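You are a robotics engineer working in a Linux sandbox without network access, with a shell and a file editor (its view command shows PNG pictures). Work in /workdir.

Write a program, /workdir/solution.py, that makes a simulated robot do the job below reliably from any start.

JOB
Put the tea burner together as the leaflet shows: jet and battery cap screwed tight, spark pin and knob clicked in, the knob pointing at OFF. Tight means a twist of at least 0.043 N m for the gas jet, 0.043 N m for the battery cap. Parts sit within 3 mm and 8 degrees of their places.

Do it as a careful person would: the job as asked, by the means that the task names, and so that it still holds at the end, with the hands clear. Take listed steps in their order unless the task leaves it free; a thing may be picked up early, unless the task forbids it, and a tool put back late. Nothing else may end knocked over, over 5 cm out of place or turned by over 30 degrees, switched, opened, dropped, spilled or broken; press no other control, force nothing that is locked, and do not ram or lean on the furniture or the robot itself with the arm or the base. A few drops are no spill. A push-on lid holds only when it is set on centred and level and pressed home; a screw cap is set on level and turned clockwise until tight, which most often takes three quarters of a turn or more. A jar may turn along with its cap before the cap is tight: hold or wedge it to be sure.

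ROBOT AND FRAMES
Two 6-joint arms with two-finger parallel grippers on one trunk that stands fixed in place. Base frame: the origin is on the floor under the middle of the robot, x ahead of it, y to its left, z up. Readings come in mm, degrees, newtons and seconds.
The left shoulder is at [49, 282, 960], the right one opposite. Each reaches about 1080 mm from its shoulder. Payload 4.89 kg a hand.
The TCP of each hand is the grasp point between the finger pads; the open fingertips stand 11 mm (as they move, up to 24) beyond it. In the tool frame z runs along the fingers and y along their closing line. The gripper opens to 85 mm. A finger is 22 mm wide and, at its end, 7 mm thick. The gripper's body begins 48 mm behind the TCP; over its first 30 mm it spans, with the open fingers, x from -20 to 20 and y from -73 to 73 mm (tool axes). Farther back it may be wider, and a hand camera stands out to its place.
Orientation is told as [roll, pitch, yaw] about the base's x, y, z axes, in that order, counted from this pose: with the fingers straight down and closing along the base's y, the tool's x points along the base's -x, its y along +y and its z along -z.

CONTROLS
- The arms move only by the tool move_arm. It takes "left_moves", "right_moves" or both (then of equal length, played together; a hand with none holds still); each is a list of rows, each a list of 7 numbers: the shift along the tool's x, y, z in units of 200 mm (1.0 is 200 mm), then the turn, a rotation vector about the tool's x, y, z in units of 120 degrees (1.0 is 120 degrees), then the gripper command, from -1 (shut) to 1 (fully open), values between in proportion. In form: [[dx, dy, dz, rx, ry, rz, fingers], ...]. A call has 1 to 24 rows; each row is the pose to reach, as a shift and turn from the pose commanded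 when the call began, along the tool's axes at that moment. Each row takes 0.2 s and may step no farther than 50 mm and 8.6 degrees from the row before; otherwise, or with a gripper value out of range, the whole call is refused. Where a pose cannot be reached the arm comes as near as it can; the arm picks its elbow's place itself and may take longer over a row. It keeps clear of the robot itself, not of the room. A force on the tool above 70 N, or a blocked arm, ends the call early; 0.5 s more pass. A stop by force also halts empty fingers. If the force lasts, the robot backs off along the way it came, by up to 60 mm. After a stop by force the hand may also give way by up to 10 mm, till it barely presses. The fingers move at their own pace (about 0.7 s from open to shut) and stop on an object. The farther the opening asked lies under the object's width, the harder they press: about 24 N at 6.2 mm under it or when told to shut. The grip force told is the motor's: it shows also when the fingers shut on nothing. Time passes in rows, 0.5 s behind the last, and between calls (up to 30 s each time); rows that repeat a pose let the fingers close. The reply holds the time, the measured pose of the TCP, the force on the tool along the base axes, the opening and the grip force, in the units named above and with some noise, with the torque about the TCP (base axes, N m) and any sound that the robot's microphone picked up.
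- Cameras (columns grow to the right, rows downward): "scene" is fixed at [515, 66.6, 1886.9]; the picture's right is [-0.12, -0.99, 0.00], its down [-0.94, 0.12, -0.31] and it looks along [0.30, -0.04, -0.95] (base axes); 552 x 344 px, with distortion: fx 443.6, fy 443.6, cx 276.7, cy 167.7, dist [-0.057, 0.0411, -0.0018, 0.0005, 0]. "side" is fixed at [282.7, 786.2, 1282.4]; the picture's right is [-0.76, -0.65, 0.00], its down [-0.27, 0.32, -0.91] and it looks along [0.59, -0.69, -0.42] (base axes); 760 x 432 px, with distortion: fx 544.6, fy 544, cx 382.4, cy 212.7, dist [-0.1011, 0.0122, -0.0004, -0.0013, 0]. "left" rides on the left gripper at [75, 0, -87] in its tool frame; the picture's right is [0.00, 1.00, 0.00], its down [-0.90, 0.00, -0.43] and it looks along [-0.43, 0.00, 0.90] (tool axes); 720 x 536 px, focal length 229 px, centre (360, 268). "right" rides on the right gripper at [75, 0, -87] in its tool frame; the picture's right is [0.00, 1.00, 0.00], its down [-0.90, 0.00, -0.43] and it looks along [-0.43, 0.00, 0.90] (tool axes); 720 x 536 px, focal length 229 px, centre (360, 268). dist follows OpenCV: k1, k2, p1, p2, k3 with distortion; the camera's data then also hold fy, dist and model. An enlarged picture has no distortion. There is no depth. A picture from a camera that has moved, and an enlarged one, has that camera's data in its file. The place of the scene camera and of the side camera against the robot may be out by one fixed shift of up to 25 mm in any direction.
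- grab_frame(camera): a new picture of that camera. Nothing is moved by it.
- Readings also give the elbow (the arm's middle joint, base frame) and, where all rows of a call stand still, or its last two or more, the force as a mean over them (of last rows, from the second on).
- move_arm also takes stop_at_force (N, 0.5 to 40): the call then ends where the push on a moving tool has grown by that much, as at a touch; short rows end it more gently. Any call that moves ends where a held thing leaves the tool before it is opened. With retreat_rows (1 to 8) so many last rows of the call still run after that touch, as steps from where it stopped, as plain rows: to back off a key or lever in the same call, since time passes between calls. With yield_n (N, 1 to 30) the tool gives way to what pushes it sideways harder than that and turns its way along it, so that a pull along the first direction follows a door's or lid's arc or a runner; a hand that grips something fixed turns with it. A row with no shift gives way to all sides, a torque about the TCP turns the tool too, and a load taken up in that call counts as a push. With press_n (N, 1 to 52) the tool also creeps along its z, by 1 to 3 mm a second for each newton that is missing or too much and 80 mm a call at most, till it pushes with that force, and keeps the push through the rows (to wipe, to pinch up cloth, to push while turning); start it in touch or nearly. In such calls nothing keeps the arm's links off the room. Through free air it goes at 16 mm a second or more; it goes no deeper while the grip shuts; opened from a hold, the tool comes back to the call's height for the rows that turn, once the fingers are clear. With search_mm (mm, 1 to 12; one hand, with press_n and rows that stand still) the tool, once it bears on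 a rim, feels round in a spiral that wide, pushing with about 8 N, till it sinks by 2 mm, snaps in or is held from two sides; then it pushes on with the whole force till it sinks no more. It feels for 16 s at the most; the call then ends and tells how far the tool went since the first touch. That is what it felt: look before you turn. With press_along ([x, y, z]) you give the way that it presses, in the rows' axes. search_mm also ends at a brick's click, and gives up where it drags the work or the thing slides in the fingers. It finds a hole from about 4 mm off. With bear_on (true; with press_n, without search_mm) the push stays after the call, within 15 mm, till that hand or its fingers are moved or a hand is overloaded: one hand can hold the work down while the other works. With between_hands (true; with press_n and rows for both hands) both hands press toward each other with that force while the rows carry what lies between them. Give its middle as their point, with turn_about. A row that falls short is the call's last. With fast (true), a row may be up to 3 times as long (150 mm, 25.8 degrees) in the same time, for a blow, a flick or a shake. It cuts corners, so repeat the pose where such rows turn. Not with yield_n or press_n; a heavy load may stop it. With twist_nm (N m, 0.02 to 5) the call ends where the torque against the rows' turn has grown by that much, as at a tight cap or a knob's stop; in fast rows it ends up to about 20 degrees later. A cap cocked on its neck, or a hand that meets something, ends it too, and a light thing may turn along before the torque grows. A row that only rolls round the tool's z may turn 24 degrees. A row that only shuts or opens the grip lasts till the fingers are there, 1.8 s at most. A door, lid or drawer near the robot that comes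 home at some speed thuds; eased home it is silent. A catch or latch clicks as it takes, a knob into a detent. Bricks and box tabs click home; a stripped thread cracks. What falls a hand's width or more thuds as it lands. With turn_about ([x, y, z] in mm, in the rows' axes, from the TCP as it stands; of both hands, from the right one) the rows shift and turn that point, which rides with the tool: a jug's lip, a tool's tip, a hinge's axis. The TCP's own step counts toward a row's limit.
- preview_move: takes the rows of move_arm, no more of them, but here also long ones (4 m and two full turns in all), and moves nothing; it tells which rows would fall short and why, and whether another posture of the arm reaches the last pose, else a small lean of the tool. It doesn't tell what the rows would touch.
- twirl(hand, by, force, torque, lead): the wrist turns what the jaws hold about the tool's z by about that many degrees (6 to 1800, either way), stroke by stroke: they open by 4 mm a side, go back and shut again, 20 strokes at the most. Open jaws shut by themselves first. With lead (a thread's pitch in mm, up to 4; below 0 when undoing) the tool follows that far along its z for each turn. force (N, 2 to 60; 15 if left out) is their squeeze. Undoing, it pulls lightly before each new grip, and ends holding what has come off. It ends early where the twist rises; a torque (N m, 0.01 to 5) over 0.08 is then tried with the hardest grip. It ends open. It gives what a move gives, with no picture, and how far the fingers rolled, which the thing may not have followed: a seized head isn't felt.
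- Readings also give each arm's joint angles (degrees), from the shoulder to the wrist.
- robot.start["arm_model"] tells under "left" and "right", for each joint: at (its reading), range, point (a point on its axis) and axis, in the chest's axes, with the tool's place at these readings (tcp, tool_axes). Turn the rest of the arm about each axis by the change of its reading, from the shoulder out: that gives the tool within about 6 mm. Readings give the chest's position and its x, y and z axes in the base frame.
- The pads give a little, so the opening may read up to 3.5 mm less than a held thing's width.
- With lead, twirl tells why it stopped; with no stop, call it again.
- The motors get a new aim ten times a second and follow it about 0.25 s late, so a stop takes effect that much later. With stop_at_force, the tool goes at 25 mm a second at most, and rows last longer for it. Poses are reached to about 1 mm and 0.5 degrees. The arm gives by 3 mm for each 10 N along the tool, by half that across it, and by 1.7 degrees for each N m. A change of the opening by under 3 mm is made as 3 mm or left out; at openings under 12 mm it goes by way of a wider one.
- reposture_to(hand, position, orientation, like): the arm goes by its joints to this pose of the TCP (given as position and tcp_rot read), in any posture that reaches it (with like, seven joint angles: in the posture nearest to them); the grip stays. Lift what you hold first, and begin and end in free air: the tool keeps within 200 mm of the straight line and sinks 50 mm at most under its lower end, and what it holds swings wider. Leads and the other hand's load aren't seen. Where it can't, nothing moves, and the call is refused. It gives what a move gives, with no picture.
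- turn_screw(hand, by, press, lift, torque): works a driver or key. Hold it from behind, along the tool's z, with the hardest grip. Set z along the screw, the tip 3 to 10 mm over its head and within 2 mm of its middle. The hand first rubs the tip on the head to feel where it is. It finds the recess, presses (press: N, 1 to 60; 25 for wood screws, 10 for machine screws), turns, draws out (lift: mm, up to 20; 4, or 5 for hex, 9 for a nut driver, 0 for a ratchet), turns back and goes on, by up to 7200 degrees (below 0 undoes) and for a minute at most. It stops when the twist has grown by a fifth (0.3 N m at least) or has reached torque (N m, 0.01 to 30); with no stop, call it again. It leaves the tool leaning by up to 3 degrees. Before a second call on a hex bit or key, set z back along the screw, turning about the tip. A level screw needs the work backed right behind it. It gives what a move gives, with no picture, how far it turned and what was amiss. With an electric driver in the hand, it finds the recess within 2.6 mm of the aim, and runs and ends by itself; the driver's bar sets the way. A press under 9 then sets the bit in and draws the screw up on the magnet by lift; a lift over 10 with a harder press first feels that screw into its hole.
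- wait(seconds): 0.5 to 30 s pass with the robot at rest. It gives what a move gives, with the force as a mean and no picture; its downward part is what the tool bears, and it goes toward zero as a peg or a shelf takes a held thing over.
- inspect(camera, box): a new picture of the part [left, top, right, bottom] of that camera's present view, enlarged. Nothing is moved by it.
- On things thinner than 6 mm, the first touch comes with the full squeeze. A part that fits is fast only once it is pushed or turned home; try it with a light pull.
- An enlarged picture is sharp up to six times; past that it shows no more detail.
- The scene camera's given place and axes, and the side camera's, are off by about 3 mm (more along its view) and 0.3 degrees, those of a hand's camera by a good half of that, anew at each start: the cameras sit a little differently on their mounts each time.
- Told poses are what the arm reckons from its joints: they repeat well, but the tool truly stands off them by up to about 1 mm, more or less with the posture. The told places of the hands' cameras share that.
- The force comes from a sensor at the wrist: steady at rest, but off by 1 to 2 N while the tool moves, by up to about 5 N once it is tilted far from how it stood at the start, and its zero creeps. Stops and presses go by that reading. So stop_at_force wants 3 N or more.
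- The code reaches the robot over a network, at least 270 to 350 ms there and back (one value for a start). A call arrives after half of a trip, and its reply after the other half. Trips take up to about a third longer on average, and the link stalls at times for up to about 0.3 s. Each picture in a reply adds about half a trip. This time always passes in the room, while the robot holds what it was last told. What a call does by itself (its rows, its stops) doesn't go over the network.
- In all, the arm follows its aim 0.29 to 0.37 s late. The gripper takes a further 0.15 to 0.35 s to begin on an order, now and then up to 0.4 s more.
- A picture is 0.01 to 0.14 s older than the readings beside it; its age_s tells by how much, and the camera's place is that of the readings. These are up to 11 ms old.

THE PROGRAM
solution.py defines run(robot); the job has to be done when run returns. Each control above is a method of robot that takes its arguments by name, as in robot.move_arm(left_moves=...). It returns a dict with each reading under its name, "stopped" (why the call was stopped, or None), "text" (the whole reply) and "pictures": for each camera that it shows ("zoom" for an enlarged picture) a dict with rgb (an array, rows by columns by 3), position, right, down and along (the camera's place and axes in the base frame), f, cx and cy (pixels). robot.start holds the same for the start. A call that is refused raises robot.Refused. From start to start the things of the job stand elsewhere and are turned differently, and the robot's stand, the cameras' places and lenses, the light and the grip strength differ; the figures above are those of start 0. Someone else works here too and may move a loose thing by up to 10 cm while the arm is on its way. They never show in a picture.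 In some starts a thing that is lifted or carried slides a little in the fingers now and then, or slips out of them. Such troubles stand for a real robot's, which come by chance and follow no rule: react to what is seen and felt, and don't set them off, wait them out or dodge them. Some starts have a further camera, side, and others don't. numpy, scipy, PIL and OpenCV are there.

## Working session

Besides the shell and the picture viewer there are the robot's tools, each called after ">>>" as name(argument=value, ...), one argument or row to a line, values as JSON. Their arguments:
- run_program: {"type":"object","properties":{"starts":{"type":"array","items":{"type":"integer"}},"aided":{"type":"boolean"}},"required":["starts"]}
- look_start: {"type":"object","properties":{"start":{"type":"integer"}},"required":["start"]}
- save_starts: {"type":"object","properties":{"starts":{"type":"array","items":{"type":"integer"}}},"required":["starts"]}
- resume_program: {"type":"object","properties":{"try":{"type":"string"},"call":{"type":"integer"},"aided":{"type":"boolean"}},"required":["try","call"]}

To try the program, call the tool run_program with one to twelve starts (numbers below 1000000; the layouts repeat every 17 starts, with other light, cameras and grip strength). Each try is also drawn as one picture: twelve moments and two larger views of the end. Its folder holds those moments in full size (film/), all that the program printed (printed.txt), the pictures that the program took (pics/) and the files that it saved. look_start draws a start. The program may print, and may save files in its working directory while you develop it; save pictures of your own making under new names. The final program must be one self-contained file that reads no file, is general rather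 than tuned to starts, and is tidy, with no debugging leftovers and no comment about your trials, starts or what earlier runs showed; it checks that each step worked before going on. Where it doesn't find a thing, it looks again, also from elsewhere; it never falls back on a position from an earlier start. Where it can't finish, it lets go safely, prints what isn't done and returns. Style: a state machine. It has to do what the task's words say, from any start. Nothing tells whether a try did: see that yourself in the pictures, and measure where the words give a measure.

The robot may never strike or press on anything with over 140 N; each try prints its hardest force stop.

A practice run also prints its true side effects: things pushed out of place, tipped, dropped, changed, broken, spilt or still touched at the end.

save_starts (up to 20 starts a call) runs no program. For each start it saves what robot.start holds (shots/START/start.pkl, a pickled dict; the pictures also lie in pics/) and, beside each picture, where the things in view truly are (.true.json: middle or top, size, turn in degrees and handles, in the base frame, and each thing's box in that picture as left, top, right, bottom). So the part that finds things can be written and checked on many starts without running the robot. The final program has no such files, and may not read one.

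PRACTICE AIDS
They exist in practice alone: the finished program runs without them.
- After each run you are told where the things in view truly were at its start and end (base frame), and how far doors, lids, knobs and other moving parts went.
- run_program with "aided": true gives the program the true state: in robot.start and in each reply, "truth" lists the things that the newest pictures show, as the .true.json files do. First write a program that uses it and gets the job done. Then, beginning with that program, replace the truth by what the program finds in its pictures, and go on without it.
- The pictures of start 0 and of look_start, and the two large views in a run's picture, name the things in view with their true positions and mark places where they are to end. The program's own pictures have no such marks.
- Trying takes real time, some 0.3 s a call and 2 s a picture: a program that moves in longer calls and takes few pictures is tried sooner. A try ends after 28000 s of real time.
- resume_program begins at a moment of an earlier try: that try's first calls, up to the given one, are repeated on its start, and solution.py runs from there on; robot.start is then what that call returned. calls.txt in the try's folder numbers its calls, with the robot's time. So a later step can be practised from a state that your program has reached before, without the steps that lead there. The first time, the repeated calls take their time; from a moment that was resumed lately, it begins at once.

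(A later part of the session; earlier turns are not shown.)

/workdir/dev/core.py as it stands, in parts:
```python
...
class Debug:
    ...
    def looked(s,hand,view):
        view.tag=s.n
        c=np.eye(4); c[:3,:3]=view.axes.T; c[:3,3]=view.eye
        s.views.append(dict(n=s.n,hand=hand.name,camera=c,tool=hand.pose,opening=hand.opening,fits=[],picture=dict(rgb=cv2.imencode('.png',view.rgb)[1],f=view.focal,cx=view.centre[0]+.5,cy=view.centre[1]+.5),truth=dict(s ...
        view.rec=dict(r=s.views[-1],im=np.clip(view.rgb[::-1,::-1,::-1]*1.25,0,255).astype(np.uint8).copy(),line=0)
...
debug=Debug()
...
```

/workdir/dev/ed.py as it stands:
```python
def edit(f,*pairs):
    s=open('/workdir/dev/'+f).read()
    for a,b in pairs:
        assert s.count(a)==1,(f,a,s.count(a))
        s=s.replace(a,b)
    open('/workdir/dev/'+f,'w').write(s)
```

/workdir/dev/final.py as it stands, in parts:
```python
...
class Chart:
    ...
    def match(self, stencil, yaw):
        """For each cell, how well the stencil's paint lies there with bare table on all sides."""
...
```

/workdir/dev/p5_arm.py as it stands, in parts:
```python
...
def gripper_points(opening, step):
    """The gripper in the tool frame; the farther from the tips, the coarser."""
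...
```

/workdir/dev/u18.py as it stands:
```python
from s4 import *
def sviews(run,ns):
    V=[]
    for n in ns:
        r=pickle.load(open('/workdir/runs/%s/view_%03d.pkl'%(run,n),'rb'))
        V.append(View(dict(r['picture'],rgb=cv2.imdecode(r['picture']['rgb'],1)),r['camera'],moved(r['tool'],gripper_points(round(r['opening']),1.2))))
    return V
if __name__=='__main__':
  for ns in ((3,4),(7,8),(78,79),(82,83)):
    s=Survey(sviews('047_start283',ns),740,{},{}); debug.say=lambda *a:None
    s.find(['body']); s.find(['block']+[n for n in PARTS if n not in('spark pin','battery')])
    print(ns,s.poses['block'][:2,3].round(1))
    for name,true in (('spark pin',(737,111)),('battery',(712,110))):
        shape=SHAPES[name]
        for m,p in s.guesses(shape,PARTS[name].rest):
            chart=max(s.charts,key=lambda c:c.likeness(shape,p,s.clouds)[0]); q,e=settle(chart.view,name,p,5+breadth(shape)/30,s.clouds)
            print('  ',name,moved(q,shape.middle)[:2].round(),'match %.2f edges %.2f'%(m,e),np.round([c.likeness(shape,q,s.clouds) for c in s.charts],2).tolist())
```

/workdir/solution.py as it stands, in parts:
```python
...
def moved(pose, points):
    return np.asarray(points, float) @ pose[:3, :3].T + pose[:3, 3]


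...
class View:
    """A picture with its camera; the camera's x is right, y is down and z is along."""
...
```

```bash
cd /workdir/dev; python3 lg.py 054_start344 195 245 | cut -c1-220 | head -90; cat u23.py | head -50
```

```text
195 LOWERED True height 0.26 off [0.6 -0.1]
198 CHECK knob collar [763.7 -129.9 808.2 y 13.2 t 0.2] 0.89 moved [0.6 0.2 -1.1] turn [0.1 -0.1 -0.0]
200 PLAN gas knob 12.60 left final w 38 54 pick [1056.5 153.5 766.2 y 162.1 t 147.0] spare 10 roll 10 place [760.6 -125.8 844.7 y 119.2 t 147.0] spare 147 roll 32
202 SEEN gas knob [1064.2 150.7 739.3 y 42.5 t 0.0] 0.71 moved [3.0 -1.3 0.0] turn [0.0 0.0 1.4]
202 SETBACK gas knob it lay otherwise than it had seemed -> choose
202 SETBACK gas knob no grip on it is free -> search
206 MADE OUT gas knob [1062.9 151.2 739.7 y 42.0 t 0.6] 0.68 moved [-1.3 0.5 0.4] turn [-0.4 0.4 -0.5]
207 PLAN gas knob 12.80 left final w 38 54 pick [1058.3 152.7 766.2 y 163.0 t 147.0] spare 8 roll 9 place [760.6 -125.8 844.7 y 119.2 t 147.0] spare 147 roll 32
209 SEEN gas knob [1064.2 150.7 739.3 y 42.4 t 0.0] 0.70 moved [1.3 -0.6 0.0] turn [0.0 0.0 0.4]
213 HELD gas knob [761.8 -128.7 841.5 y -2.8 t 0.5] 0.74 moved [-0.6 1.0 0.7] turn [-0.6 -0.0 -0.8]
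214 WIDE body [898.4 -75.2 739.9 y -2.3 t 0.0] 0.60 moved [0.5 -0.8 0.6] turn [0.0 0.0 -0.4]
214 MATE body [898.6 -75.1 740.3 y -2.3 t 0.0] 0.70 moved [0.2 0.1 1.0] turn [0.0 0.0 -0.1]
216 LOWERED True height 11.48 off [0.1 0.4]
217 > l 3 {press_n: 8 search_mm: 4 } [762.4 -127.5 846.0] [0.3 -32.6 -60.7] F [0.3 -1.7 2.1] T [0.2 0.07 0.07] w 37.40 39.00 went: [0.6 -1.0 -9.3] | stopped in row 3 : it sank and bears again or is held from two sides; t
217 SEARCHED height 1.97 off [0.9 -0.8]
218 > l 15 {stop_at_force: 20} [762.6 -127.9 844.5] [0.3 -33.0 -60.7] F [0.8 -2.1 2.0] T [0.2 0.15 0.1] w 37.40 38.50 heard: snap | stopped in row 9 : touchs line as far along as the tool got
218 PRESSED height 0.49 snap
221 CHECK gas knob [764.0 -129.9 818.1 y -6.6 t 0.7] 0.71 moved [0.8 -0.3 0.4] turn [0.2 0.7 -4.3]
222 PLAN battery 0.10 left final w 14.20 30.20 pick [743.7 76.9 805.7 y 120.0 t 180.0] spare 158 roll 43 place [768.4 -4.7 847.7 y 162.7 t 180.0] spare 90 roll -4
224 SEEN battery [744.1 76.1 739.3 y 0.0 t 0.0] 0.81 moved [0.4 -0.7 0.0] turn [0.0 0.0 0.0]
228 HELD battery [768.2 -5.1 832.0 y -17.4 t 0.9] 0.85 moved [0.2 -0.8 -0.2] turn [-1.2 -0.1 0.0]
229 WIDE body [898.0 -74.3 739.5 y -2.2 t 0.0] 0.70 moved [-0.6 0.8 0.2] turn [0.0 0.0 0.1]
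229 MATE body [898.0 -74.6 739.4 y -2.3 t 0.0] 0.80 moved [0.1 -0.3 0.1] turn [0.0 0.0 -0.1]
231 LOWERED True height -0.02 off [0.8 -0.2]
234 CHECK battery [766.9 -4.8 781.8 y -17.3 t 1.3] 0.93 moved [-0.9 -0.4 0.5] turn [-0.3 1.3 -0.0]
235 PLAN battery cap 2.80 left final w 30 46 pick [920.8 153.0 774.2 y 165.0 t 174.0] spare 49 roll 6 place [769.1 -5.8 848.2 y -47.3 t 174.0] spare 63 roll -155
237 SEEN battery cap [924.5 152.3 739.3 y 0.0 t 0.0] 0.82 moved [1.7 -0.2 0.0] turn [0.0 0.0 0.0]
241 HELD battery cap [766.8 -4.5 834.3 y 132.5 t 0.8] 0.86 moved [-0.3 0.1 -0.2] turn [0.2 0.7 0.0]
242 WIDE body [897.8 -75.5 740.0 y -2.3 t 0.0] 0.80 moved [-0.2 -0.8 0.8] turn [0.0 0.0 -0.1]
242 MATE body [897.5 -76.6 739.7 y -3.0 t 0.0] 0.89 moved [-0.3 -1.1 0.4] turn [0.0 0.0 -0.6]
244 LOWERED True height 3.83 off [-0.1 0.4]
244 SWEEP -10 315
from u18 import *
import glob,re
K=SHAPES['gas knob']; rows=[]
for f in sorted(glob.glob('../runs/04*/log.txt')):
    L=open(f).read(); run=f.split('/')[2]
    h=re.findall(r'(\d+) +\S+ HELD gas knob \[(\S+) (\S+) (\S+) \| yaw (\S+) tilt (\S+)\] (\S+) moved .* turn \[.*, (\S+)\]',L); c=re.findall(r'CHECK gas knob .*yaw (\S+) tilt \S+\] (\S+) moved .* turn \[.*, (\S+)\]',L)
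    p=re.findall(r'PLAN gas knob \S+ \w+ final w (\S+) .*place \[.*yaw (\S+) tilt (\S+)\]',L)
    if not(h and c and p) or 'SLID gas knob' in L: continue
    n,x,y,z,yaw,tilt,score,t=map(float,h[-1]); w,gy,gt=map(float,p[-1])
    if w<20: continue
    try: v=sviews(run,(int(n),))[0]
    except Exception: continue
    g=shift(x,y,z)@turn(z=yaw-t); v=v.toward(g); out=[]
    for a in (-8,0,8):
        q,s=fit_shape([v],K,g@turn(z=a),motions_of(g,x=1,y=1,z=1,c=8,a=1.5,b=1.5),0); out.append('%5.1f(%.2f)'%(wrap(heading(q[:3,0])-yaw+t),s))
    rows.append((round(wrap(gy-yaw+t,180)/15)*15,'%s lean %2d firm %5.1f(%.2f) after %5.1f | '%(run[:3]+run[9:],180-gt,t,score,t+float(c[-1][2]))+' '.join(out)))
for r in sorted(rows): print(*r)
```

```bash
cd /workdir/dev; cat > u25.py <<'E'
import glob,re
def wrap(a,p=360): return (a+p/2)%p-p/2
rows=[]
for f in sorted(glob.glob('../runs/0[345]*/log.txt')):
    L=open(f).read(); run=f.split('/')[2]
    c=re.findall(r'CHECK gas knob .*yaw (\S+) tilt \S+\] (\S+) moved .* turn \[.*, (\S+)\]',L)
    p=re.findall(r'PLAN gas knob \S+ \w+ final w (\S+) .*place \[.*yaw (\S+) tilt (\S+)\]',L)
    if not(c and p): continue
    w,gy,gt=map(float,p[-1]); yaw,s,t=map(float,c[-1])
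    seg=L[L.rfind('PLAN gas knob'):L.rfind('CHECK gas knob')]
    rows.append((w,round(wrap(gy-yaw+t,180)/15)*15,round(180-gt),t,'S' if 'SEARCHED' in seg else '',run))
import collections
d=collections.defaultdict(list)
for w,g,l,t,s,r in rows: d[(w,g if w>20 else 0,l>20)].append('%.0f%s'%(t,s))
for k in sorted(d): print(k,' '.join(d[k]))
E
python3 u25.py
```

```text
(11.5, 0, False) -0 -0S -0S 0S -0 -0S 0S -0S -0 -1S -0S -0S -1 0S -0 -0S -0S -0S 0 0S -0S -0S 0S -0S -0S 0 -0S -0S -0S 0
(11.5, 0, True) -1S -0 -0S -0 -0S -0S -0
(38.0, -90, False) -1S 1 -2S 1S 1S -2S -2S -1S
(38.0, -90, True) -4S -2S
(38.0, -60, True) -2S -2 -1 -0S -4S -2S
(38.0, -45, False) 1S 1 1 1S 1 1 1 0S
(38.0, -45, True) -0S
(38.0, 45, False) 0 2 0S 1 -0 -0 2S -1 1 0 1S
(38.0, 45, True) 1 3 1S 2 1S 1S -0S 2S 0S -0S 0S -1S
(38.0, 90, False) -2
```

```bash
cd /workdir/dev; cat final.py final.sh; grep -n -B3 -A4 "view = View(picture, camera, moved" p5_arm.py; python3 -m pyflakes ../solution.py 2>&1 | head; python3 - <<'E'
import ast,re
src=open('/workdir/solution.py').read(); t=ast.parse(src)
names=[n.name for n in ast.walk(t) if isinstance(n,(ast.FunctionDef,ast.ClassDef))]
for n in t.body:
    if isinstance(n,ast.Assign):
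        names+= [x.id for tg in n.targets for x in ast.walk(tg) if isinstance(x,ast.Name)]
print([n for n in names if len(re.findall(r'\b'+n+r'\b',src))<2])
attrs=set(re.findall(r'self\.(\w+)',src)); print([a for a in attrs if len(re.findall(r'\.'+a+r'\b',src))<2 and a not in names])
# variables assigned then returned at once
L=src.split('\n')
for i in range(len(L)-1):
    m=re.match(r'\s+(\w+) = ',L[i])
    if m and L[i+1].strip()=='return '+m.group(1): print(i+1,L[i])
# unused locals
for f in ast.walk(t):
    if isinstance(f,ast.FunctionDef):
        st={x.id for x in ast.walk(f) if isinstance(x,ast.Name) and isinstance(x.ctx,ast.Store)}|{a.arg for a in f.args.args}
        ld={x.id for x in ast.walk(f) if isinstance(x,ast.Name) and isinstance(x.ctx,ast.Load)}
        u=st-ld-{'_','self'}
        if u: print(f.name,u)
E
```

```text
"""Puts the tea burner together as its leaflet shows.

Lengths are in mm, angles in degrees, and a pose is a 4 x 4 matrix in the base frame.
"""
import copy
import functools
import itertools
import math
from dataclasses import dataclass, replace

import cv2
import numpy as np
from scipy.spatial.transform import Rotation

# ---------------------------------------------------------------- poses

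UP = np.array([0.0, 0.0, 1.0])
FINGERS_DOWN = np.diag([-1.0, 1.0, -1.0, 1.0])
NO_POINTS = np.zeros((0, 3))


def shift(x=0.0, y=0.0, z=0.0):
    pose = np.eye(4)
    pose[:3, 3] = x, y, z
    return pose


def turn(x=0.0, y=0.0, z=0.0):
    """The pose turned by this rotation vector."""
    pose = np.eye(4)
    pose[:3, :3] = cv2.Rodrigues(np.radians([x, y, z]).astype(float))[0]
    return pose


def turn_of(pose):
    return np.degrees(Rotation.from_matrix(pose[:3, :3]).as_rotvec())


def inv(pose):
    return np.linalg.inv(pose)


def moved(pose, points):
    return np.asarray(points, float) @ pose[:3, :3].T + pose[:3, 3]


def riding(poses, points):
    """The points as each of the poses carries them."""
    return points @ np.swapaxes(poses[..., :3, :3], -1, -2) + poses[..., None, :3, 3]


def turned_about(pose, point, rotation):
    return shift(*point) @ rotation @ shift(*-np.asarray(point, float)) @ pose


def norm(vector):
    return float(np.linalg.norm(vector))


def unit(vectors):
    vectors = np.asarray(vectors, float)
    return vectors / (np.linalg.norm(vectors, axis=-1, keepdims=True) + 1e-12)


def some(items, count):
    """At most so many of the items, evenly spread."""
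    return np.asarray(items)[np.linspace(0, len(items) - 1, min(count, len(items))).round().astype(int)]


def wrap(angle, period=360.0):
    return (angle + period / 2) % period - period / 2


def heading(vector):
    return math.degrees(math.atan2(vector[1], vector[0]))


def angle_between(a, b):
    return math.degrees(math.acos(np.clip(unit(a) @ unit(b), -1.0, 1.0)))


def tilt_of(pose):
    return angle_between(pose[:3, 2], UP)


def swing(a, b):
    """The shortest turn that takes direction a to direction b."""
    axis = np.cross(a, b)
    if norm(axis) < 1e-9:
        axis = np.cross(a, [0.6, 0.8, 0.0])
    return turn(*unit(axis) * angle_between(a, b))


# ---------------------------------------------------------------- shapes

TABLE, BLACK, GREY, YELLOW, RED, BLUE = range(6)


class Shape:
    """A solid as surface points with their paint, sharp edges, and round walls.

    An edge point is four vectors: its place, its tangent and the normals of the faces that meet there.
    """

    def __init__(self, *pieces):
        self.points = np.zeros((0, 3))
        self.paint = np.zeros(0, int)
        self.edges = np.zeros((0, 4, 3))
        self.walls = []
        for piece in pieces:
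            self.add(piece.points, piece.paint, piece.edges, piece.walls)

    def add(self, points=(), paint=0, edges=(), walls=()):
        points = np.reshape(points, (-1, 3))
        self.points = np.vstack([self.points, points])
        self.paint = np.concatenate([self.paint, np.broadcast_to(paint, len(points))])
        self.edges = np.vstack([self.edges, np.reshape(edges, (-1, 4, 3))])
        self.walls += list(walls)
        return self

    @property
    def middle(self):
        return (self.points.min(0) + self.points.max(0)) / 2

    def at(self, pose):
        walls = [(pose @ frame, a, b) for frame, a, b in self.walls]
        return Shape().add(moved(pose, self.points), self.paint, moved_edges(pose, self.edges), walls)

    def around(self, *angles):
        return Shape(*[self.at(turn(z=a)) for a in angles])

    def where(self, keep):
        on_face = keep(self.points)
        return Shape().add(self.points[on_face], self.paint[on_face], self.edges[keep(self.edges[:, 0])], self.walls)

    def outline(self, eye):
        """The edges that face the eye, with the sides of the round walls."""
        facing = (self.edges[:, 2:] * unit(eye - self.edges[:, :1])).sum(2).max(1) > 0
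        edges = [self.edges[facing]]
        for frame, (r0, z0), (r1, z1) in self.walls:
            ex, ey, ez = moved(inv(frame), eye)
            cosine = (r0 + (r1 - r0) * (ez - z0) / (z1 - z0)) / max(math.hypot(ex, ey), 1e-6)
            for side in (-1, 1) if abs(cosine) < 1 else ():
                bearing = turn(z=heading([ex, ey]) + side * math.degrees(math.acos(cosine)))
                normal = [z1 - z0, 0, r0 - r1]
                edges.append(moved_edges(frame @ bearing, edge_line([r0, 0, z0], [r1, 0, z1], normal, normal)))
        return np.vstack(edges)


def moved_edges(pose, edges):
    edges = edges @ pose[:3, :3].T
    edges[:, 0] += pose[:3, 3]
    return edges


def spaced(a, b, step):
    a, b = np.asarray(a, float), np.asarray(b, float)
    count = max(1, math.ceil(norm(b - a) / step))
    return a + np.outer((np.arange(count) + 0.5) / count, b - a)


def edge_line(a, b, *normals):
    return np.stack(np.broadcast_arrays(spaced(a, b, 0.8), unit(np.subtract(b, a)), *unit(normals)), 1)


def circle(radius, z, step):
    a = np.linspace(0, 2 * np.pi, max(8, math.ceil(2 * np.pi * radius / step)), endpoint=False)
    return np.stack([radius * np.cos(a), radius * np.sin(a), np.full(len(a), float(z))], 1)


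def lathe(paint, *profile, step=0.7):
    """A profile of (radius, height) corners turned round z; an outer wall runs upward."""
    shape = Shape()
    faces = {}
    for a, b in zip(profile, profile[1:]):
        shape.add(np.vstack([circle(r, z, step) for r, z in [a, *spaced(a, b, step), b]]), paint)
        if b[1] > a[1] + 1.5:
            shape.add(walls=[(np.eye(4), a, b)])
        for corner in (a, b):
            faces.setdefault(corner, []).append(unit([b[1] - a[1], a[0] - b[0]]))
    for (r, z), normals in faces.items():
        if r > 0:
            rim = circle(r, z, 0.8)
            outward = unit(rim * [1, 1, 0])
            sides = [n[0] * outward + n[1] * UP for n in (normals[0], normals[-1])]
            shape.add(edges=np.stack([rim, np.cross(UP, outward), *sides], 1))
    return shape


def prism(paint, corners, z0, z1, step=0.7, upright_edges=True):
    """A convex outline, counterclockwise, drawn up from z0 to z1."""
    shape = Shape()
    corners = np.array(corners, float)
    ends = np.roll(corners, -1, 0)
    normals = unit(np.cross(np.pad(ends - corners, ((0, 0), (0, 1))), UP))
    spans = [spaced([a], [b], step)[:, 0] for a, b in zip(corners.min(0), corners.max(0))]
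    face = np.stack(np.meshgrid(*spans), -1).reshape(-1, 2)
    heights = np.linspace(z0, z1, math.ceil((z1 - z0) / step) + 1)
    for a, b, normal, before in zip(corners, ends, normals, np.roll(normals, 1, 0)):
        face = face[(face - a) @ normal[:2] <= 0]
        side = np.vstack([a, spaced(a, b, step)])
        shape.add(np.column_stack([np.tile(side, (len(heights), 1)), np.repeat(heights, len(side))]), paint)
        shape.add(edges=edge_line((*a, z0), (*b, z0), normal, -UP))
        shape.add(edges=edge_line((*a, z1), (*b, z1), normal, UP))
        if upright_edges:
            shape.add(edges=edge_line((*a, z0), (*a, z1), normal, before))
    for z in (z0, z1):
        shape.add(np.column_stack([face, np.full(len(face), float(z))]), paint)
    return shape


def box(paint, x0, x1, y0, y1, z0, z1, step=0.7):
    return prism(paint, [(x0, y0), (x1, y0), (x1, y1), (x0, y1)], z0, z1, step)


def soft_box(paint, x, y, z0, z1, radius):
    """A box round the z axis whose edges are rounded, so that only its outline shows."""
    shape = Shape()
    x, y, z1 = x - radius, y - radius, z1 - radius
    for a, b, c in radius * np.vstack([np.eye(3), [0.55] * 3]):
        shape.add(box(paint, -x - a, x + a, -y - b, y + b, z0, z1 + c).points, paint)
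    corners = np.array([(x, y, z1), (-x, y, z1), (-x, -y, z1), (x, -y, z1)])
    for corner, following in zip(corners, np.roll(corners, 1, 0)):
        for end in (following, [*corner[:2], z0 + radius]):
            shape.add(walls=[(shift(*corner) @ swing(UP, end - corner), (radius, 0), (radius, norm(end - corner)))])
    return shape


def hexagon(across_flats):
    return [moved(turn(z=a), [across_flats / math.sqrt(3), 0, 0])[:2] for a in range(30, 390, 60)]


def rounded(x0, x1, y0, y1, radius):
    middles = [(x1 - radius, y1 - radius), (x0 + radius, y1 - radius),
               (x0 + radius, y0 + radius), (x1 - radius, y0 + radius)]
    return [moved(shift(*m) @ turn(z=90 * k + a), [radius, 0, 0])[:2]
            for k, m in enumerate(middles) for a in (0, 30, 60, 90)]


# ---------------------------------------------------------------- the things of the job
# Each shape stands on z = 0. The body's origin is under its burner, and x points to its back.

DECK, FRONT = 70.0, -169.3
LABEL = [(FRONT, -100, 24), (FRONT, 100, 24), (FRONT, 100, 54), (FRONT, -100, 54)]
PIN_SOCKET = (36.0, 0.0)
VALVE = (-133.0, -60.0)
BATTERY_TUBE = (-133.0, 65.0)
DIAGONALS = (45, 135, 225, 315)

BODY = Shape(
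    prism(GREY, rounded(FRONT, 100.7, -115, 115, 12.5), 8, DECK, 1.4, upright_edges=False).where(lambda p: p[:, 2] > 9),
    *[Shape().add(edges=edge_line(a, b, (-1, 0, 0), (-1, 0, 0))) for a, b in zip(LABEL, np.roll(LABEL, 1, 0))],
    lathe(YELLOW, (6, 0), (6, 27), (0, 27)).at(shift(100, -70, 32) @ turn(y=90)),
    Shape(
        lathe(GREY, (15.9, 0), (15.9, 2.2), (15.1, 3), (9, 3)),
        lathe(YELLOW, (9, 3), (9, 12.2), (8.2, 13), (2.8, 13), (2.8, 16.5), (2, 18.3), (0, 18.3)),
        lathe(BLACK, (6.5, 0.6), (6.5, 8.3), (3.2, 8.3), (2.3, 7.4)).at(shift(*PIN_SOCKET)),
        lathe(GREY, (7.8, 0), (7.8, 4.8), (5.3, 4.9), (4.4, 4)).at(shift(78)).around(*DIAGONALS),
        lathe(GREY, (8, 0), (8, 7.3), (7.1, 8.3), (3, 8.3)).at(shift(*VALVE)),
        lathe(YELLOW, (3, 8.3), (3, 19), (2.1, 20.2), (0, 20.2)).at(shift(*VALVE)),
        lathe(BLACK, (10.5, 0), (10.5, 12), (8.8, 12), (7.8, 11), (7.8, 0)).at(shift(*BATTERY_TUBE)),
    ).at(shift(z=DECK)))

SHAPES = {
    'body': BODY,
    'gas jet': Shape(
        prism(YELLOW, hexagon(14.2), 0, 10), prism(YELLOW, hexagon(9.6), 10, 11.5).where(lambda p: p[:, 2] > 11.4),
        Shape().add(edges=edge_line((7.1, 4.1, 10), (4.8, 2.8, 11.5), UP, UP)).around(*range(0, 360, 60)),
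        lathe(BLACK, (0.7, 11.5), (0, 11.5))),
    'drip ring': Shape(
        lathe(GREY, (53, 0), (63.5, 5.5), (65.5, 16), (63.2, 16), (61.3, 8), (52.4, 2.4), (16.8, 2.4))
        .where(lambda p: np.hypot(p[:, 0] - PIN_SOCKET[0], p[:, 1]) > 7.3),
        lathe(GREY, (7.3, 2.4), (7.2, 2.4)).at(shift(*PIN_SOCKET))),
    'spark pin': Shape(
        lathe(GREY, (0, 0), (1.75, 0), (1.75, 7), (5, 7), (5, 32), (4, 33), (1, 33), (1, 39), (0, 39))),
    'burner cup': lathe(GREY, (9.5, 0), (15, 0), (15, 11.5), (29, 22), (29, 33), (26, 33), (25, 32), (25, 25),
                        (9.5, 25), (9.5, 0)),
    'flame ring': lathe(YELLOW, (18, 0), (24.4, 0), (24.4, 6), (29, 6), (29, 16), (19, 16), (18, 15), (18, 0)),
    'burner cap': lathe(BLACK, (0, 0), (17.2, 0), (17.2, 6), (27, 6), (27, 11), (0, 12)),
    'pan support': Shape(
        lathe(BLACK, (74.5, 9), (81.5, 9), (81.5, 16), (74.5, 16), (74.5, 9)),
        Shape(lathe(BLACK, (0, 0), (3.3, 0), (3.3, 9)).at(shift(78)), box(BLACK, 73, 83, -2.5, 2.5, 16, 52),
              box(BLACK, 37.5, 83, -2.5, 2.5, 52, 64)).around(*DIAGONALS)),
    'trivet': Shape(
        lathe(GREY, (45, 7), (52, 7), (52, 13), (45, 13), (45, 7)),
        box(GREY, 15.5, 51, -2.3, 2.3, 11, 21).around(0, 90, 180, 270),
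        Shape(box(GREY, 45, 52, 3.5, 8, 0, 7), box(GREY, 45, 52, -8, -3.5, 0, 7)).around(*DIAGONALS)),
    'knob collar': lathe(RED, (8.5, 0), (24, 0), (24, 8), (9.3, 8), (8.5, 7), (8.5, 0)),
    'gas knob': Shape(lathe(BLACK, (0, 0), (19, 0), (19, 8), (0, 8)), soft_box(BLACK, 18.8, 5.8, 8, 25.4, 2.8),
                      box(GREY, 3, 17, -1.5, 1.5, 26, 26.1)),
    'battery': Shape(lathe(BLUE, (0, 0), (7.1, 0), (7.1, 34)), lathe(YELLOW, (7.1, 34), (7.1, 49), (2.7, 49)),
                     lathe(GREY, (2.7, 49), (2.7, 50), (0, 50))),
    'battery cap': lathe(BLACK, (0, 19), (11, 19), (11, 0.8), (11.8, 0), (15, 0), (15, 22), (13, 24), (0, 24)),
    'block': Shape(box(YELLOW, -50, 50, -25, 25, 0, 22).where(lambda p: np.hypot(p[:, 0] + 26, p[:, 1]) > 7.5),
                   lathe(YELLOW, (7.6, 22), (7.5, 22)).at(shift(-26)),
                   lathe(YELLOW, (2.5, 22), (2.4, 22)).at(shift(26))),
}


# ---------------------------------------------------------------- fitting shapes to pictures

class View:
    """A picture with its camera; the camera's x is right, y is down and z is along."""

    def __init__(self, picture, camera, fingers=NO_POINTS):
        self.rgb = np.ascontiguousarray(picture['rgb'])
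        self.height, self.width = self.rgb.shape[:2]
        self.focal = float(picture['f'])
        self.centre = np.array([picture['cx'] - 0.5, picture['cy'] - 0.5])
        self.axes, self.eye = camera[:3, :3].T, camera[:3, 3]
        self.tone = np.log(cv2.GaussianBlur(self.rgb.astype(np.float32), (0, 0), 0.8) + 20)
        self.fingers = fingers
        self.cell, self.screen = 1.0, 1e6

    def project(self, points):
        """Pixels and depths of points."""
        local = (points - self.eye) @ self.axes.T
        depth = np.maximum(local[..., 2], 1.0)
        return self.centre + self.focal * local[..., :2] / depth[..., None], depth

    def inside(self, pixels, margin=0):
        return np.all((pixels >= margin) & (pixels <= [self.width - 1 - margin, self.height - 1 - margin]), -1)

    def depth_map(self, cloud, fatten):
        pixels, depth = self.project(cloud)
        keep = self.inside(pixels) & (depth > 1)
        columns, rows = (pixels[keep] / self.cell).astype(int).T
        nearest = np.full((int(self.height / self.cell) + 1, int(self.width / self.cell) + 1), 1e6, np.float32)
        np.minimum.at(nearest, (rows, columns), depth[keep].astype(np.float32))
        return cv2.erode(nearest, np.ones((2 * fatten + 1,) * 2, np.uint8))

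    def toward(self, pose, past=()):
        """This view, made ready to look at a thing that the fingers and the clouds may hide."""
        view = copy.copy(self)
        view.cell = float(np.clip(self.focal / self.project(pose[:3, 3])[1], 1.0, 20.0))
        view.screen = np.minimum(view.depth_map(self.fingers, 2), view.depth_map(np.vstack([NO_POINTS, *past]), 1))
        return view

    def shows(self, points, solid):
        """Which points are in the picture, and hidden neither by the solid nor by anything else."""
        pixels, depth = self.project(points)
        nearest = np.minimum(self.depth_map(solid, 0), self.screen)
        columns, rows = np.clip((pixels / self.cell).astype(int), 0, np.subtract(nearest.shape[::-1], 1)).T
        return self.inside(pixels, 4) & (depth < nearest[rows, columns] + 1.5)

    def visible_edges(self, shape, pose):
        edges = moved_edges(pose, shape.outline(moved(inv(pose), self.eye)))
        edges = edges[np.abs((unit(edges[:, 0] - self.eye) * edges[:, 1]).sum(1)) < 0.95]
        return edges[self.shows(edges[:, 0] + 1.2 * unit(edges[:, 2] + edges[:, 3]), moved(pose, shape.points))]
< truncated lines 350-1730 >
....survey
        return self.setback('no grip on it is free', self.approach if self.adopt(cheapest(moves, 12)) else second_look)

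    def approach(self):
        """Hovers over the part and takes a close look at it and its neighbours."""
        part, hand, move = self.part, self.hand, self.move
        relief, tool = self.relief(), move.source @ move.grip.tool
        lift = max(relief.overlap(tool, gripper_points(round(move.grip.opening), 4), ROOMY) + 15, 30)
        if hand.travel(hand.within_reach(raised(tool, lift)), relief, opening=move.grip.opening):
            return self.setback('the hand did not get to it', self.survey)
        view = hand.look(moved(move.source, part.shape.points[::20]), 22)
        pose, score = settle(view, part.name, self.poses[part.name], 9, self.clouds(part.name))
        trouble = 'it was not where it had been'
        second_look = trouble in self.setbacks
        if score < part.plain * (0.75 if second_look else 1.0):
            if second_look and part.name == self.todo[0]:
                self.lost_at = moved(move.source, part.shape.middle)
                self.misses += 1
            return self.setback(trouble, self.survey)
        self.poses[part.name] = pose
        for name in self.neighbours(part.name, 25):
            near, score = settle(view, name, self.poses[name], 6, self.clouds(name), trust_turn=True)
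            if score > PARTS.get(name, BLOCK).plain:
                self.poses[name] = near
        planned = move.source
        move.source = min((pose @ turn(z=a) for a in part.symmetry), key=lambda p: norm(turn_of(inv(planned) @ p)))
        change = rows_between(tool, move.source @ move.grip.tool, 1.5, 3)
        free = np.isfinite(strain(hand, move.source[None] @ move.grip.tool, move.grip, self.relief(part.name))[0])
        if change > 8 or (change > 1 and not free):
            return self.setback('it lay otherwise than it had seemed', self.choose)
        return self.pick

    def pick(self):
        """Grips the part; one that sits on its seat already is first tried with a light pull."""
        part, hand, move = self.part, self.hand, self.move
        tool = move.source @ move.grip.tool
        above = raised(tool, min((hand.pose - tool)[2, 3], 25))
        hand.go(above, tool, stop_at_force=8)
        if norm((hand.pose - tool)[:3, 3]) > 2.5:
            hand.rise(40)
            self.bumps.append(tool)
            return self.setback('something was in the way of the fingers', self.choose)
        hand.set_fingers(SHUT)
        self.held = shift(*(inv(hand.pose) @ tool)[:3, 3] * [1, 0, 1]) @ inv(move.grip.tool)
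        if not self.holding():
            return self.setback('the fingers did not close on it', self.let_go)
        del self.poses[part.name]
        if part.name == self.todo[0]:
            self.lost_at, self.placed = None, False
        if part is BLOCK and self.block_home is None:
            self.block_home = move.source
        if part.proud and norm((move.source - self.seat(part))[:3, 3]) < 6 and hand.push(8, 8):
            move.target, move.final = raised(move.source, (self.seat(part) - move.source)[2, 3]), True
            return self.unscrew if part.pitch else self.click
        return self.carry

    # Putting it in its place

    def as_held(self):
        """The present move, with the grip as it has turned out."""
        return replace(self.move, cost=0.0, grip=replace(self.move.grip, tool=inv(self.held)))

    def aim(self):
        """Chooses anew where to take the held part: to its seat if the present grip allows, else to the table."""
        moves = [to_seat(self.as_held(), self.seat(self.part), self.relief())] if self.part.name == self.todo[0] else []
        return self.carry if self.adopt(cheapest(moves, 1)) else self.put_down

    def put_down(self):
        """Finds a place on the table for the held part."""
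        move, relief = self.as_held(), self.relief()
        moves = [to_rest(move, rest, relief, cost) for rest, cost in self.rests(self.part, move.source)]
        if self.part is BLOCK or not self.adopt(cheapest(moves, 12)):
            self.move = replace(move, target=move.source, final=False, tipping=False)
        return self.carry

    def carry(self):
        hand, move = self.hand, self.move
        over = raised(move.target, self.part.entry + 12 if move.final else 15) @ inv(self.held)
        short = hand.travel(hand.within_reach(over, 2), self.relief(), self.load(hand))
        if not self.holding():
            return self.setback('it slipped out of the fingers', self.let_go)
        if short:
            return self.setback('the hand did not get there with it', self.put_down)
        return self.sight if move.final else self.lower

    def sight(self):
        """Measures the held part and its mate in one picture."""
        part, hand, move = self.part, self.hand, self.move
        expected = hand.pose @ self.held
        outline = part.shape.points[::20]
        surround = np.vstack([outline, circle(30, 0, 10)])
        view = hand.look(np.vstack([moved(expected, outline), moved(move.target, surround)]))
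        pinch = moved(hand.pose, [0, 0, tip_reach(move.grip.width) - 5])
        taken = move.source @ move.grip.tool
        level = expected @ inv(move.source) @ turn(z=heading(taken[:3, 1]) - 90)
        close = view.toward(expected)
        firm = motions_of(level, x=1.5, b=3, z=0.5, y=0.4, a=2, c=2)
        sliding = motions_of(hand.pose, x=9, z=9, b=16, y=0.5, a=3, c=3)
        sagging = motions_of(hand.pose, a=14, c=10, z=8, x=3, b=6, y=0.7)
        pose, score = fit_shape([close], part.shape, expected, firm, 2, pinch)
        loose = [fit_shape([close], part.shape, expected, motions, 3, pinch) for motions in (sliding, sagging)]
        slid, better = max(loose, key=lambda fit: fit[1])
        if better > score + 0.1:
            pose, score = slid, better
        if score < part.plain:
            return self.setback('it could not be made out in the fingers', self.put_down)
        self.held = inv(hand.pose) @ pose
        before, in_front = self.seat(part), moved(pose, part.shape.points)
        if not self.track('body', hand.look(), 8, in_front):
            return self.setback('the body was not where it had been', self.survey)
        if not self.track(part.mate, view, 2, in_front) and part.mate != 'body':
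            return self.setback(f'the {part.mate} was not where it had been', self.survey)
        move.target = self.seat(part) @ inv(before) @ move.target
        return self.lower

    def lower(self):
        """Lowers the part till it touches, and feels for the way in if that is too early."""
        part, hand, move = self.part, self.hand, self.move
        tool = move.target @ inv(self.held)
        entry, proud = (part.entry, part.proud) if move.final else (2, 0)
        over, near = raised(tool, entry + 5), raised(tool, min(entry, 8) + 1)
        self.readings.heard = ''
        hand.go(over)
        touched = hand.play(paced([over, near], 3) + paced([near, raised(tool, -9)], 1.6), stop_at_force=5)
        if not self.holding():
            return self.setback('it slipped out of the fingers', self.let_go)
        if not move.final:
            return self.release
        if self.height() > proud + part.slack:
            hand.feel_round()
        aside = norm((hand.pose @ self.held - move.target)[:2, 3])
        if not touched or self.height() > proud + part.slack or aside > 8:
            return self.try_again('it did not go down to its seat')
        return self.screw if part.pitch else self.click if part.proud else self.release

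    def click(self):
        """Pushes the part straight down, harder each time, till it snaps in or bears a light pull."""
        hand = self.hand
        for force in (20, 32):
            hand.push(-self.height() - 0.8 * force - 4, force)
            if 'snap' in self.readings.heard:
                return self.release
            if self.height() > 3:
                break
        before = self.height()
        if before < 1.5 and hand.push(7, 5) and self.height() < before + 1:
            return self.release
        return self.try_again('it did not click in')

    def wind(self, amount, torque):
        """Turns the held part clockwise, or back for an amount below zero, stroke by stroke.

        Returns how far it went, and whether the twist rose by the torque twice in a row.
        """
        part, hand, move = self.part, self.hand, self.move
        way, start = math.copysign(1, amount), min(self.height(), part.proud)
        axis, home = move.target[:3, 3], move.target @ inv(self.held)
        turned, angle, stopped, tight = 0.0, 0.0, False, False

        def tool(at, done):
            height = np.clip(start - way * (0.7 + part.pitch * done / 360), 0, part.proud + 1)
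            return raised(turned_about(home, axis, turn(z=-way * at)), height)

        angles = np.arange(-360, 361, 5)
        barred = angles[~np.isfinite(strain(hand, np.array([tool(a, 0) for a in angles]), move.grip, self.relief()))]
        first, last = barred[barred < -10].max(initial=-320) + 5, barred[barred > 10].min(initial=320) - 5
        step = 360 / len(part.symmetry)
        while turned < abs(amount) and last - first >= step + 20 and not tight:
            if last - angle < (20 if stopped else 5):
                back = angle - (angle - first) // step * step
                hand.set_fingers(move.grip.opening)
                hand.play([tool(a, turned) for a in (*np.arange(angle, back, -15)[1:], back, back)], fast=True)
                hand.set_fingers(SHUT)
                angle = back
                if abs(hand.opening - move.grip.width) > 3:
                    break
            confirming, goal = stopped, min(last, angle + 20) if stopped else last
            path = np.linspace(angle, goal, math.ceil((goal - angle) / (2 if confirming else 7.5)) + 1)[1:]
            stopped = hand.play([tool(a, turned + a - angle) for a in path], twist_nm=torque)
            reached = last + 15 - (last + 15 + way * (heading(hand.pose[:3, 1]) - heading(home[:3, 1]))) % 360
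            turned, angle, tight = turned + reached - angle, reached, stopped and confirming
        move.target = move.target @ turn(z=-way * angle)
        return turned, tight

    def screw(self):
        """Screws the part on till it is tight, which must not be long before the thread's end."""
        length = 360 * self.part.turns
        turned, tight = self.wind(length + 720, TWIST)
        if not self.holding():
            return self.setback('it came off its thread', self.let_go)
        if tight and turned > length - 240:
            return self.release
        return self.setback('it sat askew on its thread' if tight else 'it did not come tight', self.unscrew)

    def unscrew(self):
        """Takes the part off its thread for a fresh start."""
        self.wind(-360 * self.part.turns - 90, 5 * TWIST)
        if not self.holding():
            return self.setback('it came off its thread', self.let_go)
        if self.hand.push(8, 8):
            return self.setback('it stuck on its thread', self.unscrew)
        return self.try_again('it had to be unscrewed')

    def release(self):
        hand, move = self.hand, self.move
        self.poses[self.part.name], self.held, self.placed = move.target, None, move.final
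        hand.set_fingers(move.grip.opening)
        hand.rise(45)
        if move.tipping:
            self.lost_at = move.target[:3, 3]
        if move.final:
            return self.check
        return self.setback('it had to be gripped anew', self.search if move.tipping else self.choose)

    def check(self):
        """Looks whether the part sits in its place; in doubt, it is looked at from two more sides."""
        part, hand, move = self.part, self.hand, self.move
        view = hand.look(moved(move.target, part.shape.points[::20]), 15).toward(move.target, self.clouds(part.name))
        turning = {} if part.symmetry == ROUND else {'c': 30 if part.pitch else 8}
        motions = motions_of(x=4, y=4, **turning, z=2, a=3, b=3)
        pose, score = fit_shape([view], part.shape, move.target, motions, 2 + len(turning))
        borne, seen = painted(view, paint_maps(view, self.colours[hand.name]), part.shape, pose)
        if score > part.plain and borne > PAINTED * seen and self.seated(part, pose):
            return self.next_step
        self.lost_at = move.target[:3, 3]
        return self.setback('it was not seen in its place', self.search)

    def next_step(self):
        self.done.append(self.todo.pop(0))
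        self.begin_step()
        return self.choose if self.todo else self.finish

    # Troubles, and the end

    def let_go(self):
        """Opens a hand that has lost its part, and backs off to look again."""
        if self.part.name == self.todo[0]:
            self.lost_at = moved(self.hand.pose @ self.held, self.part.shape.middle)
        self.held = None
        self.hand.set_fingers(self.move.grip.opening)
        self.hand.rise(45)
        return self.survey

    def give_up(self):
        """Sets down what is held: on the bare table if that works, else where it is."""
        if self.holding():
            fast = self.move.final and self.height() < self.part.entry and self.hand.push(8, 8)
            if not fast and len(self.setbacks) == PATIENCE + 1:
                return self.put_down
            self.hand.push(self.table - self.hand.pose[2, 3], 4)
            self.let_go()
        return self.finish

    def finish(self):
        if self.todo:
            print(f'Stopped at the {self.todo[0]}: {self.setbacks[PATIENCE]}. Not done: {", ".join(self.todo)}.')
        else:
            print('The tea burner is put together.')
        self.park()


def run(robot):
    job = Job(robot)
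    state = job.survey
    while state:
        state = state()
# final.sh: the clean program
cd /workdir/dev; python - <<'P'
import glob,re
parts=[''.join(l for l in open(f) if '#DBG' not in l).strip('\n') for f in sorted(glob.glob('p[1-9]_*.py'))]
open('final.py','w').write('\n\n\n'.join(parts)+'\n')
P
python -m py_compile final.py && cp final.py ../solution.py
258-            middle = np.clip((low + high) / 2, size / 2, frame - size / 2)
259-        corners = [int(round(edge)) for edge in (*middle - size / 2, *middle + size / 2)]
260-        picture = self.readings.call('inspect', camera=self.name, box=corners)['pictures']['zoom']
261:        view = View(picture, camera, moved(self.pose, gripper_points(round(self.opening), 1.2)))
262-        debug.looked(self, view) #DBG
263-        return view
264-
265-
python3.13: No module named pyflakes
[]
['TALL', 'WRIST', 'TOOL', 'ARM']
706         view = View(picture, camera, moved(self.pose, gripper_points(round(self.opening), 1.2)))
__init__ {'layer'}
```

```bash
cd /workdir/dev; python3 - <<'E'
from ed import edit
edit('p5_arm.py',("""        view = View(picture, camera, moved(self.pose, gripper_points(round(self.opening), 1.2)))
        debug.looked(self, view) #DBG
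        return view
""","""        debug.looked(self, View(picture, camera, moved(self.pose, gripper_points(round(self.opening), 1.2)))) #DBG
        return View(picture, camera, moved(self.pose, gripper_points(round(self.opening), 1.2)))
"""))
E
cp p?_*.py old/v39/; sh final.sh; diff old/final_v39.py ../solution.py; cp ../solution.py old/final_v39.py; md5sum ../solution.py
```

```text
706,707c706
<         view = View(picture, camera, moved(self.pose, gripper_points(round(self.opening), 1.2)))
<         return view
---
>         return View(picture, camera, moved(self.pose, gripper_points(round(self.opening), 1.2)))
2cc8b12d3d4ccf29da769b28db6cd81b  ../solution.py
```

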